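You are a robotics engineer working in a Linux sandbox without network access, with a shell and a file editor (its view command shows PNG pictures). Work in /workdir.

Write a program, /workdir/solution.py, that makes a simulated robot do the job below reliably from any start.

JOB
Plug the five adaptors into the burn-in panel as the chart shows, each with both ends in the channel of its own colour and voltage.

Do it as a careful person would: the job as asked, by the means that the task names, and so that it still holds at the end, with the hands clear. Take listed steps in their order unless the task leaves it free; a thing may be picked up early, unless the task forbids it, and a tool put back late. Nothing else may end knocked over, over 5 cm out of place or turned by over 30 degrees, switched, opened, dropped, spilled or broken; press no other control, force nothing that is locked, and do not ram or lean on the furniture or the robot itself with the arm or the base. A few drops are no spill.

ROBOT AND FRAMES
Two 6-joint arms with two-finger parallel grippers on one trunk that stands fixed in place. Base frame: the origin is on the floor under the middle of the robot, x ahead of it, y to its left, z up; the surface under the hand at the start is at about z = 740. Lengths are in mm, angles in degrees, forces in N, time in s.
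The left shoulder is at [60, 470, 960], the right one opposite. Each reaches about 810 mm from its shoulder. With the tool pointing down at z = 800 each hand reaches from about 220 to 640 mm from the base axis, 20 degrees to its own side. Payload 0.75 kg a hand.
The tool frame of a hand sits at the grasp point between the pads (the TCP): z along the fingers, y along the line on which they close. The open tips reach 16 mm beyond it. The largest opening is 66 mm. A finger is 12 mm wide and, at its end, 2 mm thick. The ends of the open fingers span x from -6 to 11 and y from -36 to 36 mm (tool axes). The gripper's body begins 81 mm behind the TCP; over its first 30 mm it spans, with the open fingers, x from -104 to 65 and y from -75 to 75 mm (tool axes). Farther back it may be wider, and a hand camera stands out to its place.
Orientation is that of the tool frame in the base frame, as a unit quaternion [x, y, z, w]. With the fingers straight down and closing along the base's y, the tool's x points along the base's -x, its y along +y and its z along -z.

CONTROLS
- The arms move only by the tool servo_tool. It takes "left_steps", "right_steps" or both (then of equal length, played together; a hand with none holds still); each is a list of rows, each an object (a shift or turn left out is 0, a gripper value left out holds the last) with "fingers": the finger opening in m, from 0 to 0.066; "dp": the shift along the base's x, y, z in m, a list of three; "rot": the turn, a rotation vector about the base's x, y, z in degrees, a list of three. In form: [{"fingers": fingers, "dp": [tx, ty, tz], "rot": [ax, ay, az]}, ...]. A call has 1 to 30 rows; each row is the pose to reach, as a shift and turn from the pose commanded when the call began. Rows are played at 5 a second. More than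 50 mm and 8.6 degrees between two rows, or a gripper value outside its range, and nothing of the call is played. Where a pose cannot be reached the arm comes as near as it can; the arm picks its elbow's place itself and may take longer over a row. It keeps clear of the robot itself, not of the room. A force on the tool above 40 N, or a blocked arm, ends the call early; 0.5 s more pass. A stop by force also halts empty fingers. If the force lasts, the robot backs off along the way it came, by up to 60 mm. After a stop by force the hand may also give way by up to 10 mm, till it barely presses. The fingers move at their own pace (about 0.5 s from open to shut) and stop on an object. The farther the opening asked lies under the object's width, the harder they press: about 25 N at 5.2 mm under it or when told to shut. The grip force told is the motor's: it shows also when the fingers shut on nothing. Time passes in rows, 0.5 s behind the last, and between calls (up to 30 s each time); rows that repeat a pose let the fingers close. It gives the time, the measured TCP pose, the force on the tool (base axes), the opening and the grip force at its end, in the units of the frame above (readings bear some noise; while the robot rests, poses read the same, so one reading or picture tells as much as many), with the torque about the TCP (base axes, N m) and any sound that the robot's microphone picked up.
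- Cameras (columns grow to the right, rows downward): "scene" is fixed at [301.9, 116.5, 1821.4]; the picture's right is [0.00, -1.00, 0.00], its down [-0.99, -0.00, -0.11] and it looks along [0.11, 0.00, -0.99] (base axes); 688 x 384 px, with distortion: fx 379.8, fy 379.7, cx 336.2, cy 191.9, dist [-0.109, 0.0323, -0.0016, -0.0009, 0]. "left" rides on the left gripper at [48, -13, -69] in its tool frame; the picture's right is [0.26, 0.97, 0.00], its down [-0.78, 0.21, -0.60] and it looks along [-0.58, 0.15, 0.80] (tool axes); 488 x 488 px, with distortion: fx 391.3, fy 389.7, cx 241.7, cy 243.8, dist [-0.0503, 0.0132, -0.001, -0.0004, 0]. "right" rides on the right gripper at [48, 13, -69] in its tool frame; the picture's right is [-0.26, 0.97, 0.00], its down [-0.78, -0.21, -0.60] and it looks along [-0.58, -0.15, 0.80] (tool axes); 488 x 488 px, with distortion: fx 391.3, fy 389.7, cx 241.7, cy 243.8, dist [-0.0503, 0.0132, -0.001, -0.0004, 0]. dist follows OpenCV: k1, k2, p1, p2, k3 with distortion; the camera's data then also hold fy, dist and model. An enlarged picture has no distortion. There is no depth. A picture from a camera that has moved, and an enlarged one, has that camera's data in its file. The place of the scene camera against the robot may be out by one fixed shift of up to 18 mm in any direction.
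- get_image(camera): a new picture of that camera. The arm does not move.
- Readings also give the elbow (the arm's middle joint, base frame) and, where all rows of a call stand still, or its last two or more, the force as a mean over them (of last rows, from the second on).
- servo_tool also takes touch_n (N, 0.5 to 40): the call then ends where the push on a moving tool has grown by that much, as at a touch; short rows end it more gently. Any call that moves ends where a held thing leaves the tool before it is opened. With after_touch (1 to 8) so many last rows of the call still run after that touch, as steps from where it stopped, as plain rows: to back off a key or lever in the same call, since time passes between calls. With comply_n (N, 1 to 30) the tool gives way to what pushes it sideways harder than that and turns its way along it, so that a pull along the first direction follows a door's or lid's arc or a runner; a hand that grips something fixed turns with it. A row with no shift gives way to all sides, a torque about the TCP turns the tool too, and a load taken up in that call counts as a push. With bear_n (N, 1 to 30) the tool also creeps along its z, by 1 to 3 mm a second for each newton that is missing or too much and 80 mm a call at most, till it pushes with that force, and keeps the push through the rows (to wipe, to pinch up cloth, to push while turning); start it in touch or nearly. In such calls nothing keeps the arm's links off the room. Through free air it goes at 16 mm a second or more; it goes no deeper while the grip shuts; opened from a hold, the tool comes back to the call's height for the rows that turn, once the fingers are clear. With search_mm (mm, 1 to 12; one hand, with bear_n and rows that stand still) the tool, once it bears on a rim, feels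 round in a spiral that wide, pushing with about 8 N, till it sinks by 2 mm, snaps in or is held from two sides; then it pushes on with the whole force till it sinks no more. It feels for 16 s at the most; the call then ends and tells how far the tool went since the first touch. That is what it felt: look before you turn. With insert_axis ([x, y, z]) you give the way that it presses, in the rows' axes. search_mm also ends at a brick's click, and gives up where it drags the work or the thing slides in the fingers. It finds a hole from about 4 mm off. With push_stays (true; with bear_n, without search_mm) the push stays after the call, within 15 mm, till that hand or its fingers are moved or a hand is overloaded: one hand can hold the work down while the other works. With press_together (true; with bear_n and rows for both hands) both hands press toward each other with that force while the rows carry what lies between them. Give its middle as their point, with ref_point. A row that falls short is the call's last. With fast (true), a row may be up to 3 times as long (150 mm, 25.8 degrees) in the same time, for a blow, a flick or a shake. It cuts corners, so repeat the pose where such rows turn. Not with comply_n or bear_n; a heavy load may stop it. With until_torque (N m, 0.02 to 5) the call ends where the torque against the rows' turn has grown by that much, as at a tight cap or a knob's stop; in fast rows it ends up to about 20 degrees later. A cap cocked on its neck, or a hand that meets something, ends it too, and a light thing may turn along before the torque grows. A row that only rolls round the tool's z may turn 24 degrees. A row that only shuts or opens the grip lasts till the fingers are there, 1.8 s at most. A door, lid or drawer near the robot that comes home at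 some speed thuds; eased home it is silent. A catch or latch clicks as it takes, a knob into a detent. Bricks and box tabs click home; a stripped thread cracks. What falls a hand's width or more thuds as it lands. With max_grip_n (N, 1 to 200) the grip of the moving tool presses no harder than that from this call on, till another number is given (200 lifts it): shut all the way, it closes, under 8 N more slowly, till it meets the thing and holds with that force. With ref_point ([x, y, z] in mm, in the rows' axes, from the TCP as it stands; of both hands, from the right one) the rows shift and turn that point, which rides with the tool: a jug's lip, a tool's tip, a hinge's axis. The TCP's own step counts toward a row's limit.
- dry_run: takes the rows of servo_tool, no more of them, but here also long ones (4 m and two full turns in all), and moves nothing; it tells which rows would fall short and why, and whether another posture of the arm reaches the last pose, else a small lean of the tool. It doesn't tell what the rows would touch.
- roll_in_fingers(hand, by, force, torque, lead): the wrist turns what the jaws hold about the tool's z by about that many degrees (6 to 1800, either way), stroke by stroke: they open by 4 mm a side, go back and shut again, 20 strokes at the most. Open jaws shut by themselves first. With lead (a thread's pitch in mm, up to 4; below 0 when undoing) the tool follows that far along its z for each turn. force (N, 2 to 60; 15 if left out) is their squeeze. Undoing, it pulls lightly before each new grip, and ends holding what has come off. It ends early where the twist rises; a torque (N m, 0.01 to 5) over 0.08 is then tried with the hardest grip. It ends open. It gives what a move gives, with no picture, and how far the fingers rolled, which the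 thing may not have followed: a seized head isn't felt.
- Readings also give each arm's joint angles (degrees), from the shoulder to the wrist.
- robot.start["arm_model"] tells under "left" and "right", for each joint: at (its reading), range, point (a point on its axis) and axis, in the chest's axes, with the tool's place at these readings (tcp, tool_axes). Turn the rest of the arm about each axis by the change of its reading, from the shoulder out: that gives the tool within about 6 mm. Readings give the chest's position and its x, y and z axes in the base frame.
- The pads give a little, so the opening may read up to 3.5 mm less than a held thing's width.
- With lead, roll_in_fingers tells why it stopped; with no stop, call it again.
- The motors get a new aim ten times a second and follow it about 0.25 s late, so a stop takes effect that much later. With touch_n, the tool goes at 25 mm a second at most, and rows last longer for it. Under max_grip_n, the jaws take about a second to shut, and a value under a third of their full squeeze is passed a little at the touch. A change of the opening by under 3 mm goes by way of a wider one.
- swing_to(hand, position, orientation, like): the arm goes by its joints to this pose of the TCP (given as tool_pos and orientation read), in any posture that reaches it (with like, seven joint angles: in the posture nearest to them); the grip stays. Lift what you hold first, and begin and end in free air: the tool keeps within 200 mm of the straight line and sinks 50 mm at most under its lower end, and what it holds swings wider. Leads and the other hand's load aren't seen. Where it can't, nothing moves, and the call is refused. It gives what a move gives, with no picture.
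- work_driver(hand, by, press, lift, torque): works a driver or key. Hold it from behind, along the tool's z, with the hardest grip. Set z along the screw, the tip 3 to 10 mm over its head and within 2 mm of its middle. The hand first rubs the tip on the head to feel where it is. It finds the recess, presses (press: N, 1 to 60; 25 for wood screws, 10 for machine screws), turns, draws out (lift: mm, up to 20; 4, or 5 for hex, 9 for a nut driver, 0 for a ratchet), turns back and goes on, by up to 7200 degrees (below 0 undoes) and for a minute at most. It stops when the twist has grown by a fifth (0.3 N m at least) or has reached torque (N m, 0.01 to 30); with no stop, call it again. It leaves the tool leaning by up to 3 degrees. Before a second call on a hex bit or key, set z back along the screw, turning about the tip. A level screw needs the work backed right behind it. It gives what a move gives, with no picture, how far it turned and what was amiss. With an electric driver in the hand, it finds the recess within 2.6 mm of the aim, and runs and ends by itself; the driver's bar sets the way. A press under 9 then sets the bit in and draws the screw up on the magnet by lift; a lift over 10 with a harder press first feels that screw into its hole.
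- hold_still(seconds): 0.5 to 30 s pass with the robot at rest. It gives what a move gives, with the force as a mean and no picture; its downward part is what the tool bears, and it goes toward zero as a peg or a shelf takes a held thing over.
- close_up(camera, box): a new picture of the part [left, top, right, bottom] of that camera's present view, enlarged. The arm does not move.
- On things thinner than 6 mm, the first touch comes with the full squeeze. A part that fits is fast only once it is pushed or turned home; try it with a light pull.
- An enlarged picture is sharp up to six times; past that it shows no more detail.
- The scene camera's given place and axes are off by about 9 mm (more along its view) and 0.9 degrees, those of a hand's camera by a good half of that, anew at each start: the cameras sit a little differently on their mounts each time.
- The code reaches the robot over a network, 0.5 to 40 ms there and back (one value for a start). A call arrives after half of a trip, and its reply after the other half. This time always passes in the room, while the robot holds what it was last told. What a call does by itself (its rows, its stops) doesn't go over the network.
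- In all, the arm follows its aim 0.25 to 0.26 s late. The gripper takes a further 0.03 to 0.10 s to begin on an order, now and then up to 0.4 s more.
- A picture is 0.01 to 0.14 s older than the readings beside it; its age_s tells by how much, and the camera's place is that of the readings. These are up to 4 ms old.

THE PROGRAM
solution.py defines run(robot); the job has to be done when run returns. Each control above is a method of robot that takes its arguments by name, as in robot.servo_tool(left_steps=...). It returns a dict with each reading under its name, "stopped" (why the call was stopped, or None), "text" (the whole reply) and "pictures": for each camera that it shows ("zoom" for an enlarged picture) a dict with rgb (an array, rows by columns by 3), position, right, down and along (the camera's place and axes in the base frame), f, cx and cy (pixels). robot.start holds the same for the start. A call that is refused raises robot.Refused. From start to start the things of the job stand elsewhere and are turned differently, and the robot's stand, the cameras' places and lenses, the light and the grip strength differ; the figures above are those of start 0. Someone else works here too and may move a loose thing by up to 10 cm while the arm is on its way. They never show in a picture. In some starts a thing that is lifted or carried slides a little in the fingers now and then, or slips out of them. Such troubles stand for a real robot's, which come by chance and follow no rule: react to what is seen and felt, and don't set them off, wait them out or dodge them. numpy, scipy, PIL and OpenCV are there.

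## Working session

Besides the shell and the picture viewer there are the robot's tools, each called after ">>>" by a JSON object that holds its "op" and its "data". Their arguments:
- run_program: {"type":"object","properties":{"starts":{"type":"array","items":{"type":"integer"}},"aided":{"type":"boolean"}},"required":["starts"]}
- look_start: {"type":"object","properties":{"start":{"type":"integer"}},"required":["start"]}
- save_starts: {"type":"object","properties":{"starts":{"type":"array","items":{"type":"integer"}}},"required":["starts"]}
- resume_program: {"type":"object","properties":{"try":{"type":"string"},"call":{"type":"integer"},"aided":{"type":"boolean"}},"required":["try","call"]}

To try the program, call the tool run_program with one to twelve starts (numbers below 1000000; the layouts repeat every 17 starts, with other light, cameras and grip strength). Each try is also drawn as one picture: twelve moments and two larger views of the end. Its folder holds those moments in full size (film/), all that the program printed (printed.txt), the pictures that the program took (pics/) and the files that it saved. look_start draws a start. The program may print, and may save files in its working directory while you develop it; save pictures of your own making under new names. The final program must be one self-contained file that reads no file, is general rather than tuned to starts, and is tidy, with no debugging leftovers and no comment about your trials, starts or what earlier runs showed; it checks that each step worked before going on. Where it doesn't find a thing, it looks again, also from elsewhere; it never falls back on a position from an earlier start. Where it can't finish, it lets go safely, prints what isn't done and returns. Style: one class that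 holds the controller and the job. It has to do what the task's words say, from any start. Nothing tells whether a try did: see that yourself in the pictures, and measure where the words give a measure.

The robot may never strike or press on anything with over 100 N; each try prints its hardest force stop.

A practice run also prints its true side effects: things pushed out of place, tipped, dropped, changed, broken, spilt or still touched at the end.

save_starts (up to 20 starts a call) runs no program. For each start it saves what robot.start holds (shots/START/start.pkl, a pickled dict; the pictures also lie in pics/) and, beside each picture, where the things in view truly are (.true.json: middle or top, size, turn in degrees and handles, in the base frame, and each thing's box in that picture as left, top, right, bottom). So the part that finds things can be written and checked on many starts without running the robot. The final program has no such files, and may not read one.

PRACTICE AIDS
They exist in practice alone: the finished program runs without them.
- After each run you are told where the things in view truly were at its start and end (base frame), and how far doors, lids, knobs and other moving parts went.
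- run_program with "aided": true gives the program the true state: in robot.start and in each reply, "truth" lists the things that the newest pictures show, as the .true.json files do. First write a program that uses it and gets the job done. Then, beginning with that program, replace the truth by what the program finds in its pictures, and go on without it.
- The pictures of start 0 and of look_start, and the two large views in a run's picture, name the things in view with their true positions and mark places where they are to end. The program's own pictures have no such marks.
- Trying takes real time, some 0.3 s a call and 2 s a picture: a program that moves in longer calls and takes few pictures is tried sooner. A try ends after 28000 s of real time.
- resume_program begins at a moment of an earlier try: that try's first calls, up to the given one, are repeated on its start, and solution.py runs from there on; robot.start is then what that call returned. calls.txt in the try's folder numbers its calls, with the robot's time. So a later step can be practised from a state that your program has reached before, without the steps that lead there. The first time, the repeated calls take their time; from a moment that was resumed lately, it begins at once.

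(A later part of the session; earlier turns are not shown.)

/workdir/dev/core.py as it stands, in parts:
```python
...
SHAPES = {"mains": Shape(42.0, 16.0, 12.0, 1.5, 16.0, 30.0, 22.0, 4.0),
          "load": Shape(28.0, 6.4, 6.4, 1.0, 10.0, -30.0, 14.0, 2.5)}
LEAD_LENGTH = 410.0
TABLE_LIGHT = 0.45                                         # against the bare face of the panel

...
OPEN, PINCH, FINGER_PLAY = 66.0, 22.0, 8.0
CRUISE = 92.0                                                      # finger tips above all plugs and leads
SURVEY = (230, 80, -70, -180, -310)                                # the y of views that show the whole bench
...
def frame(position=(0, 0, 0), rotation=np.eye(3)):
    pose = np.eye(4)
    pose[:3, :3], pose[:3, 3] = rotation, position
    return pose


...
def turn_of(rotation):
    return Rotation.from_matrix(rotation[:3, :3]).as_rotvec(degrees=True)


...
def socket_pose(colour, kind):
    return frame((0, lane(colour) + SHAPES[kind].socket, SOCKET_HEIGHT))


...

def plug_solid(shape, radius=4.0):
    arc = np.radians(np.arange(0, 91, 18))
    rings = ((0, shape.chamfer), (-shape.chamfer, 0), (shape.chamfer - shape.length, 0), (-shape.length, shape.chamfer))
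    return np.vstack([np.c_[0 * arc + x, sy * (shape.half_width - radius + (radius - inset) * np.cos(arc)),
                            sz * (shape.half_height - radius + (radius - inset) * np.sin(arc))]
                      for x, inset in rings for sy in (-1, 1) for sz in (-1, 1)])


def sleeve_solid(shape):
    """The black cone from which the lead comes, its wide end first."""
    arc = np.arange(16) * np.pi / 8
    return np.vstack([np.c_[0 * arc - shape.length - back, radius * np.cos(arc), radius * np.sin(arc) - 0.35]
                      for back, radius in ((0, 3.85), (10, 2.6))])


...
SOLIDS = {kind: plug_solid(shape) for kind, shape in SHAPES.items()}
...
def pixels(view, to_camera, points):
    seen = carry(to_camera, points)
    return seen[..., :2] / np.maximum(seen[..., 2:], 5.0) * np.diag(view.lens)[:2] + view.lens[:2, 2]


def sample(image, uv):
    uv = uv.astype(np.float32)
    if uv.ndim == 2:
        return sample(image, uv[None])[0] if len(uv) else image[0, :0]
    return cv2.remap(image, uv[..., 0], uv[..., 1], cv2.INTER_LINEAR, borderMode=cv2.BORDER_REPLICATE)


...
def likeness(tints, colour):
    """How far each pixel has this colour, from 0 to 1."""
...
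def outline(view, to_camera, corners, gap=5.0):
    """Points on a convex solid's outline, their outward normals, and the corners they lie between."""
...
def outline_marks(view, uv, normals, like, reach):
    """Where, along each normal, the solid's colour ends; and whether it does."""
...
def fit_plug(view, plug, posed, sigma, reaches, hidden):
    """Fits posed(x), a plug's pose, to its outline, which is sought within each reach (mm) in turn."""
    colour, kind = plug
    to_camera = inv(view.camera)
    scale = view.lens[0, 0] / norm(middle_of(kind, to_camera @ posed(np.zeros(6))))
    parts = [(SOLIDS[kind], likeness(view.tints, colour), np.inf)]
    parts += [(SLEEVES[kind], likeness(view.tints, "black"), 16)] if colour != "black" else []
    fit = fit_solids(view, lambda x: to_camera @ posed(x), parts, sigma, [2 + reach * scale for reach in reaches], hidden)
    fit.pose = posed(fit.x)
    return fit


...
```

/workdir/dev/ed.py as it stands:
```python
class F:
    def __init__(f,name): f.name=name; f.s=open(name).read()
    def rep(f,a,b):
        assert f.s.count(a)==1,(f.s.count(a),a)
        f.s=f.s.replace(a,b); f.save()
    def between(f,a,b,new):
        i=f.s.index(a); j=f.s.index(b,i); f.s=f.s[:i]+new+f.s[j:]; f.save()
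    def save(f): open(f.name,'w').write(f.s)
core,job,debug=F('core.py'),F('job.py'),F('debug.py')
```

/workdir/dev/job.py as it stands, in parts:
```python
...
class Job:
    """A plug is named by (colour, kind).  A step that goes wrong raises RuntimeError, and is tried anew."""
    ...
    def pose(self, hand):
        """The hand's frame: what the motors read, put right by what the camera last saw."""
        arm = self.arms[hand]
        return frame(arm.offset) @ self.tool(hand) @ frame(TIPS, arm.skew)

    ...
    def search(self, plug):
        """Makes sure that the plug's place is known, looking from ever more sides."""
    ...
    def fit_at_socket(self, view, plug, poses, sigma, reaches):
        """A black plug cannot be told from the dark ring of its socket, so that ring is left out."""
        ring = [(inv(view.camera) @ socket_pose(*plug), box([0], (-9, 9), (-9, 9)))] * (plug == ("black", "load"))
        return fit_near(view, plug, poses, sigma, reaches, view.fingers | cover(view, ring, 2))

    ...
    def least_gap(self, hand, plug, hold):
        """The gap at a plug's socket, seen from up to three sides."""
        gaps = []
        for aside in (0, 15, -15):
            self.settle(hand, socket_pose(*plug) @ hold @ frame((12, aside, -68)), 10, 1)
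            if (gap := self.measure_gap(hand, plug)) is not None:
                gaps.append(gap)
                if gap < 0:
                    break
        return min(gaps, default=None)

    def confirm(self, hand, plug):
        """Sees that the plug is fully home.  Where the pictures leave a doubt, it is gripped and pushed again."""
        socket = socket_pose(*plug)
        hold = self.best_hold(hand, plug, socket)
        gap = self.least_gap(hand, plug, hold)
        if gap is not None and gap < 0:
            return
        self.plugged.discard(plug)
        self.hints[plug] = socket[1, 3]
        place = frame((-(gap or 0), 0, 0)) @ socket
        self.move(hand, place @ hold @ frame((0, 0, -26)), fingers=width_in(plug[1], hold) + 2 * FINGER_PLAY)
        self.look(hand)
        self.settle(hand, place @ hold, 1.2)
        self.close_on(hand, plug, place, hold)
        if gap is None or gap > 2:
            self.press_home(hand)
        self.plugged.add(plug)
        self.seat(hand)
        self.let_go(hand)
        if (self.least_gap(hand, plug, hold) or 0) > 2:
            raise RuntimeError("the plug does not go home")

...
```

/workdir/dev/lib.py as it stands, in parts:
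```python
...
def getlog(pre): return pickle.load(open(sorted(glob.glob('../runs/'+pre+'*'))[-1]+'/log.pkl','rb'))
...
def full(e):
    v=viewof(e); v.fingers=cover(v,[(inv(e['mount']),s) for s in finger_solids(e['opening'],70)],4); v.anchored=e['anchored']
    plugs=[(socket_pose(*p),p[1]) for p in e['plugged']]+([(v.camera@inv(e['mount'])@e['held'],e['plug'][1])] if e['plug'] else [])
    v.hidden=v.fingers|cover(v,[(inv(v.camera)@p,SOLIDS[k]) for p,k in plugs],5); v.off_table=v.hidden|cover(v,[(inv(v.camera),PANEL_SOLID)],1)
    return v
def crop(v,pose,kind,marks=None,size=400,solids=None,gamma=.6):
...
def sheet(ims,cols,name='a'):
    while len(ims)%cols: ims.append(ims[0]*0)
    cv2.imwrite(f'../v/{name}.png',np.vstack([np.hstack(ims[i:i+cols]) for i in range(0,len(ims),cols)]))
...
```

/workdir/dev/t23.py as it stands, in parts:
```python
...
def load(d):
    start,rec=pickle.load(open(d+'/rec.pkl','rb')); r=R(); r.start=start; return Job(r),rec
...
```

```bash
cd /workdir/dev; cat > t28.py <<'E'
import glob,re,sys
for d in sorted(sum((glob.glob('../runs/%03d_*'%k) for k in (28,31,37,38)),[])):
    t=open(d+'/trace.txt').read().splitlines(); on=False; out=[]; pu=None
    for line in t:
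        w=line.split()
        if w[1]=='pick_up': pu=w[2:6]
        if w[1]=='insert': on=pu[1:3]==sys.argv[1:3]; out=[]; last=None
        if not on: continue
        if w[1]=='held': out.append('H'+line.split('held')[1].split('(')[0].strip().replace(' ',',').replace(',,',',').replace(',,',','))
        if w[1]=='look': out.append('L%s:%s/%s'%(w[2],w[4],w[5]))
        if w[1]=='.': last=re.search(r'\[(.*?)\]',line).group(1).split()
        if w[1]=='find_way_in': out.append(w[3][0]+'('+','.join(last)+')')
        if w[1]=='HEARD': out.append('SNAP')
        if w[1] in('confirm','recover'):
            on=False
            if sum(o[0] in 'TF' for o in out)>1 or len(sys.argv)>3: print(d[8:],pu[3],' '.join(out))
E
python t28.py black load
```

```text
028_start1009 27 L76:54/0.95 H[-14.6,0.,-1.4] L77:41/1.0 H[-15.4,-0.2,-0.2] F(2.7,0.1,0.5) T(4.8,-0.1,0.1) SNAP
028_start1027 24 L109:107/0.97 H[-13.7,-0.1,-0.1] L110:76/0.92 H[-14.7,-0.2,1.1] F(3.5,-1.2,-1.3) F(1.2,-1.1,-0.8) F(0.1,-2.2,1.1) F(3.7,-0.3,-3.1) L111:128/0.97 H[-14.5,-0.1,-0.3] L112:82/0.95 H[-15.2,-0.3,0.7] F(3.8,-0.8,-0.2) F(3.,-0.6,-1.1) F(4.1,-1.2,-1.2) F(-1.8,-0.4,0.3) F(1.4,-0.7,-0.3) L113:113/0.97 H[-15.4,-0.3,0.9] L114:76/0.9 H[-15.5,-0.3,1.,] T(5.2,-0.4,-0.9) SNAP
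028_start1079 24 L98:93/1.0 H[-14.7,-0.2,-3.3] L99:64/0.98 H[-16.3,-0.1,-1.9] F(4.4,-0.6,-0.9) F(1.6,-0.3,-1.) F(0.,-0.1,1.3) F(2.5,-0.5,0.6) L100:96/0.98 H[-16.4,-0.2,-1.6] L101:73/0.94 H[-16.4,-0.2,-1.4] T(5.9,-0.7,-0.8) SNAP
031_start1074 24 L80:80/1.0 H[-13.8,-0.1,-1.3] L81:50/1.0 H[-14.2,-0.1,-0.5] F(2.5,-0.6,1.1) F(4.2,-0.7,0.1) F(0.9,-0.8,2.3) F(-0.3,-0.9,1.1) L82:87/0.99 H[-14.7,-0.2,0.3] L83:58/0.95 H[-14.6,-0.1,0.2] F(2.5,-1.,-0.1) F(1.9,-1.,-0.) T(6.8,-1.,-0.1) SNAP
037_start1010 24 L96:108/0.98 H[-14.,-0.1,-1.7] L97:89/0.98 H[-14.2,-0.2,-1.4] F(4.3,0.2,-1.2) F(1.,0.1,-0.7) F(0.5,0.,0.3) F(3.8,-0.6,0.) L98:117/0.96 H[-14.7,-0.3,-0.8] L99:93/0.99 H[-15.,-0.4,-0.5] T(5.5,0.1,-0.8) SNAP
037_start2007 27 L75:115/0.98 H[-16.5,0.,-2.8] L76:74/0.94 H[-16.5,0.,-2.8] F(2.,-1.5,-0.3) F(1.5,-1.3,-0.6) F(0.1,-1.2,1.) F(4.2,-1.8,-0.1) L77:118/0.96 H[-16.9,0.,-2.5] L78:75/0.94 H[-16.2,-0.1,-2.2] F(1.9,-2.8,0.) F(-0.1,-2.4,0.7) F(2.3,-2.8,0.) F(-1.2,-1.9,1.7) F(1.6,-2.4,-0.7) L79:109/0.96 H[-17.2,-0.1,-2.2] L80:73/0.95 H[-17.7,-0.1,-1.9] T(4.6,-2.1,-0.1) SNAP
037_start2010 27 L77:99/1.0 H[-14.8,0.,-1.1] L78:58/0.98 H[-15.5,-0.,-0.1] F(4.4,-0.6,-1.1) F(3.6,-0.7,-0.9) F(0.9,-0.5,2.7) F(-2.,-0.8,-2.8) L79:106/0.99 H[-15.9,-0.1,1.,] L80:78/0.93 H[-16.1,-0.1,0.9] T(5.,-0.5,-0.7) SNAP
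038_start2013 24 L100:76/0.99 H[-15.5,-0.1,-1.3] L101:57/0.97 H[-16.2,-0.1,-0.5] F(2.6,-2.1,-0.8) F(2.1,-0.7,-1.3) F(0.5,-1.1,0.1) T(4.8,-0.6,-2.1) SNAP
038_start2019 24 L78:114/0.99 H[-14.3,-0.1,-0.7] L79:85/0.98 H[-15.,-0.3,0.3] F(3.7,-0.1,-0.8) F(4.2,0.4,0.4) F(1.5,0.4,3.1) F(-2.3,-1.5,-2.4) L80:119/0.98 H[-15.9,-0.5,1.6] L81:100/0.98 H[-16.3,-0.6,1.6] T(5.1,0.3,0.3) SNAP
038_start2020 24 L75:115/0.99 H[-14.3,-0.1,-0.6] L76:72/0.95 H[-15.2,-0.3,0.2] F(3.7,-0.1,-0.2) T(4.9,0.3,-0.5) SNAP
038_start2022 27 L75:116/0.97 H[-13.4,-0.1,-1.5] L76:73/0.91 H[-13.8,-0.1,-1.,] F(3.1,0.2,1.1) T(5.3,-0.2,-0.2) SNAP
038_start2027 30 L79:108/0.93 H[-13.8,0.1,-3.,] L80:77/0.95 H[-14.6,0.,-2.2] F(2.2,-1.7,-0.1) F(1.8,-1.2,-1.8) F(0.3,-2.7,2.) F(1.2,-0.3,-3.9) L81:113/0.95 H[-14.7,-0.,-4.,] L82:70/0.93 H[-14.8,0.,-3.8] F(3.5,-0.4,-1.1) F(3.1,-0.2,-1.3) F(1.5,-0.9,-1.3) F(-2.4,-0.7,0.6) F(0.1,-2.8,-3.3) L83:111/0.94 H[-14.6,-0.,-3.5] L84:80/0.99 H[-13.8,-0.,-3.3] F(2.7,-1.5,-1.1) F(-1.3,-0.3,2.1) T(6.1,-1.8,-0.8) SNAP
```

```bash
cd /workdir/dev; cat > t29.py <<'E'
exec(open('lib.py').read()); exec(open('job.py').read())
ims=[]
for d,i in (('038_start2019',78),('038_start2019',79),('028_start1027',110),('038_start2027',80),('037_start2010',78),('038_start2020',76)):
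    L=getlog(d); e=L[i]; v=full(e); plug=e['plug']
    k=i
    while L[k-1]['tag']=='measure_hold': k-=1
    P0=v.camera@inv(e['mount'])@L[k]['held']
    f=Job.fit_at_socket(None,v,plug,[v.camera@inv(e['mount'])@e['held']],[3,.4,3,.5,4,.5],(1.5,1,.5,0))
    row=[]
    for P in (P0,f.pose):
        T=inv(v.camera)@P; pts,nor,_=outline(v,T,SOLIDS['load']); uv=pixels(v,T,pts); ok=sample(v.fingers,uv)==0
        m,found=outline_marks(v,uv[ok],nor[ok],likeness(v.tints,'black'),5)
        row.append(crop(v,P,'load',marks=m[found],size=520,gamma=.5)[70:450,130:390])
    ims.append(row); print(d,inv(L[k]['held'])[:3,3],(inv(f.pose)@v.camera@inv(e['mount']))[:3,3],e['opening'])
sheet([r[k] for k in (0,1) for r in ims],6)
E
python t29.py
```

```text
038_start2019 [-11.79   0.    -1.56] [-14.28  -0.1   -0.65] 11.1
038_start2019 [-11.79   0.    -1.56] [-14.97  -0.28   0.32] 11.1
028_start1027 [-12.63   0.    -1.18] [-14.65  -0.24   1.15] 11.5
038_start2027 [-12.35   0.    -3.32] [-14.59   0.03  -2.19] 11.2
037_start2010 [-12.53   0.    -2.08] [-15.51  -0.05  -0.07] 11.3
038_start2020 [-12.97   0.    -1.56] [-15.21  -0.27   0.25] 11.2
```

View /workdir/v/a.png

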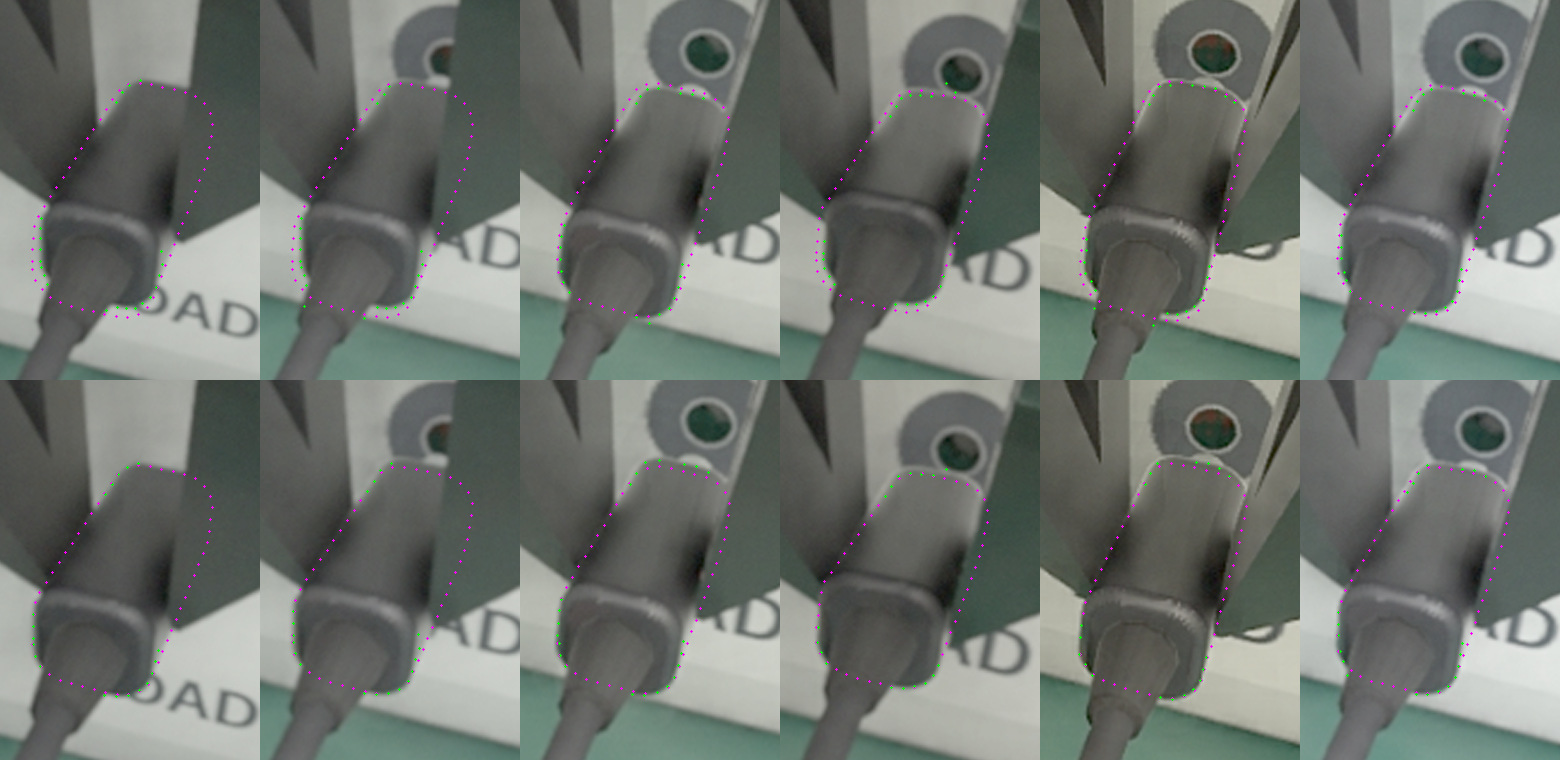

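```bash
cd /workdir/dev; cat > t30.py <<'E'
exec(open('lib.py').read()); exec(open('job.py').read())
import collections
R=collections.defaultdict(list); S0=dict(SOLIDS)
def shrunk(kind,s):
    sh=SHAPES[kind]; return plug_solid(sh._replace(length=sh.length-2*s,half_width=sh.half_width-s,half_height=sh.half_height-s),4-s)-[s,0,0]
for d in sorted(sum((glob.glob('../runs/%03d_*'%k) for k in (31,37,38)),[])):
    L=pickle.load(open(d+'/log.pkl','rb'))
    for i,e in enumerate(L[:-1]):
        if not(e['tag']=='measure_hold' and L[i-1]['tag']=='pick_up' and L[i+1]['tag']=='measure_hold'): continue
        V=[full(L[k]) for k in (i,i+1)]; plug=e['plug']; kind=plug[1]
        for s in ((0,.15,.3,.45) if plug[0]=='black' else (0,)):
            SOLIDS[kind]=shrunk(kind,s); held=e['held']
            for v in V:
                H=v.camera@inv(e['mount'])
                fits=[Job.fit_at_socket(None,v,plug,[H@held],[3,.4,3,.5,4,.5],r) for r in ((1.5,1,.5,0),(7,5,3,2,1,.5,0))]
                f=fits[fits[1].count>fits[0].count+2]; held=inv(H)@f.pose
            R[plug,s].append([*(inv(held)[:3,3]-inv(e['held'])[:3,3]),turn_of(inv(e['held'])@held)[1],f.share])
            SOLIDS[kind]=S0[kind]
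for p,r in sorted(R.items()): r=np.array(r); print(p,len(r),np.median(r,0),1.48*np.median(abs(r-np.median(r,0)),0))
E
time python t30.py
```

```text
(('black', 'load'), 0) 35 [-1.95 -0.07  0.79  1.08  0.71] [0.82 0.12 0.81 1.44 0.04]
(('black', 'load'), 0.15) 35 [-0.59  0.11 -0.27  1.12  0.71] [0.86 0.11 0.8  1.52 0.04]
(('black', 'load'), 0.3) 35 [ 0.56  0.24 -1.04  0.78  0.7 ] [0.69 0.1  0.74 1.43 0.04]
(('black', 'load'), 0.45) 35 [ 1.69  0.31 -1.76  0.1   0.7 ] [0.7  0.18 1.1  1.38 0.03]
(('black', 'mains'), 0) 35 [-1.07 -0.07  0.55 -1.35  0.86] [0.38 0.08 0.53 0.74 0.03]
(('black', 'mains'), 0.15) 35 [-0.38  0.03  0.06 -1.47  0.86] [0.52 0.08 0.54 0.73 0.02]
(('black', 'mains'), 0.3) 35 [ 0.28  0.13 -0.45 -1.63  0.86] [0.58 0.09 0.53 0.75 0.03]
(('black', 'mains'), 0.45) 35 [ 0.95  0.22 -0.99 -1.82  0.84] [0.55 0.08 0.53 0.73 0.03]
(('blue', 'load'), 0) 36 [-1.45  0.14  0.4  -0.23  0.85] [0.77 0.07 0.53 0.92 0.03]
(('blue', 'mains'), 0) 36 [-0.77  0.2   0.5  -0.49  0.91] [0.52 0.08 0.26 0.52 0.03]
(('red', 'load'), 0) 36 [-0.86  0.18  0.17 -0.4   0.87] [0.81 0.12 0.59 0.95 0.02]
(('red', 'mains'), 0) 36 [-0.48  0.01  0.12  0.36  0.9 ] [0.57 0.06 0.39 0.46 0.02]
(('white', 'load'), 0) 36 [ 0.07 -0.04 -0.74  0.04  0.62] [0.52 0.13 0.42 0.57 0.06]
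(('white', 'mains'), 0) 36 [-0.78  0.11 -0.04 -0.25  0.72] [0.45 0.06 0.37 0.3  0.05]
(('yellow', 'load'), 0) 37 [-0.41  0.05 -0.11 -0.12  0.82] [1.01 0.1  0.89 2.02 0.03]
(('yellow', 'mains'), 0) 36 [-0.39  0.06  0.07  0.28  0.89] [0.53 0.05 0.43 0.18 0.02]
real	1m38.391s
user	1m39.484s
sys	0m1.101s
```

```bash
cd /workdir/dev; cp core.py core_old.py; cat > e42.py <<'E'
from ed import *
core.rep('''LEAD_LENGTH = 410.0
''','''RIMS = {"white": 0.0, "blue": 0.12, "black": 0.2, "yellow": 0.04, "red": 0.07}    # a dark plug's rim mirrors what lies behind
LEAD_LENGTH = 410.0
''')
core.between('def plug_solid','def sleeve_solid','''def plug_solid(shape, rim=0.0, radius=4.0):
    arc = np.radians(np.arange(0, 91, 18))
    front, back = -rim, rim - shape.length
    rings = ((front, rim + shape.chamfer), (front - shape.chamfer, rim), (back + shape.chamfer, rim), (back, rim + shape.chamfer))
    return np.vstack([np.c_[0 * arc + x, sy * (shape.half_width - radius + (radius - inset) * np.cos(arc)),
                            sz * (shape.half_height - radius + (radius - inset) * np.sin(arc))]
                      for x, inset in rings for sy in (-1, 1) for sz in (-1, 1)])


''')
core.rep("parts = [(SOLIDS[kind], likeness(view.tints, colour), np.inf)]","parts = [(plug_solid(SHAPES[kind], RIMS[colour]), likeness(view.tints, colour), np.inf)]")
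E
python e42.py; cat > t31.py <<'E'
exec(open('lib.py').read()); exec(open('job.py').read())
import collections
R=collections.defaultdict(list); NEW=dict(RIMS)
for d in sorted(sum((glob.glob('../runs/%03d_*'%k) for k in (37,38)),[])):
    L=pickle.load(open(d+'/log.pkl','rb'))
    for i,e in enumerate(L):
        if e['tag']!='measure_gap' or not e['anchored']: continue
        plug=e['args'][1]; v=full(e); row=[]
        for rims in ({c:0 for c in NEW},NEW):
            RIMS.update(rims)
            home,out=(Job.fit_at_socket(None,v,plug,[frame((-g,0,0))@socket_pose(*plug) for g in gs],[3,.4,.4,1,1.5,1],(2,1,.5,0)) for gs in ([0],np.arange(3,SHAPES[plug[1]].pins,3)))
            f=out if out.count>home.count+2 else home; row+=[-f.pose[0,3],f.share]
        R[plug].append(row)
for p,r in sorted(R.items()):
    r=np.array(r); print(p,len(r),np.median(r,0),np.percentile(r[:,[0,2]],90,axis=0),(r[:,[0,2]]<0).mean(0))
E
time python t31.py
```

```text
('black', 'load') 60 [-0.79  0.81 -0.31  0.81] [4.76 5.46] [0.78 0.7 ]
('black', 'mains') 58 [-0.96  0.95 -0.25  0.95] [7.12 6.9 ] [0.86 0.81]
('blue', 'load') 51 [-0.71  0.91 -0.66  0.91] [-0.54 -0.44] [1. 1.]
('blue', 'mains') 51 [-0.77  0.95 -0.37  0.95] [-0.56 -0.15] [1.   0.98]
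('red', 'load') 58 [-0.86  0.9  -0.83  0.9 ] [ 0.01 -0.01] [0.88 0.91]
('red', 'mains') 54 [-0.86  0.94 -0.61  0.94] [-0.59 -0.32] [0.94 0.93]
('white', 'load') 51 [-0.61  0.61 -0.61  0.61] [-0.45 -0.45] [1. 1.]
('white', 'mains') 51 [-0.56  0.62 -0.56  0.62] [-0.42 -0.42] [1. 1.]
('yellow', 'load') 51 [-1.09  0.9  -1.07  0.9 ] [-0.56 -0.58] [1. 1.]
('yellow', 'mains') 51 [-0.68  0.94 -0.51  0.94] [-0.45 -0.28] [1.   0.96]
real	2m22.757s
user	2m23.661s
sys	0m0.723s
```

```bash
cd /workdir/dev; cat > e43.py <<'E'
from ed import *
job.rep("                if gap < 0:\n","                if gap < HOME_GAP:\n")
job.rep("        if gap is not None and gap < 0:\n","        if gap is not None and gap < HOME_GAP:\n")
core.rep('''CRUISE = 92.0 ''','''HOME_GAP = 0.2                                                     # the most by which a plug that is home may seem to stand out
CRUISE = 92.0 ''')
E
python e43.py; cat core.py job.py debug.py > ../solution.py; python lint.py
```

```text
undefined {'EXPERIMENT'}
no attr set()
unused {'npic', '_'}
```

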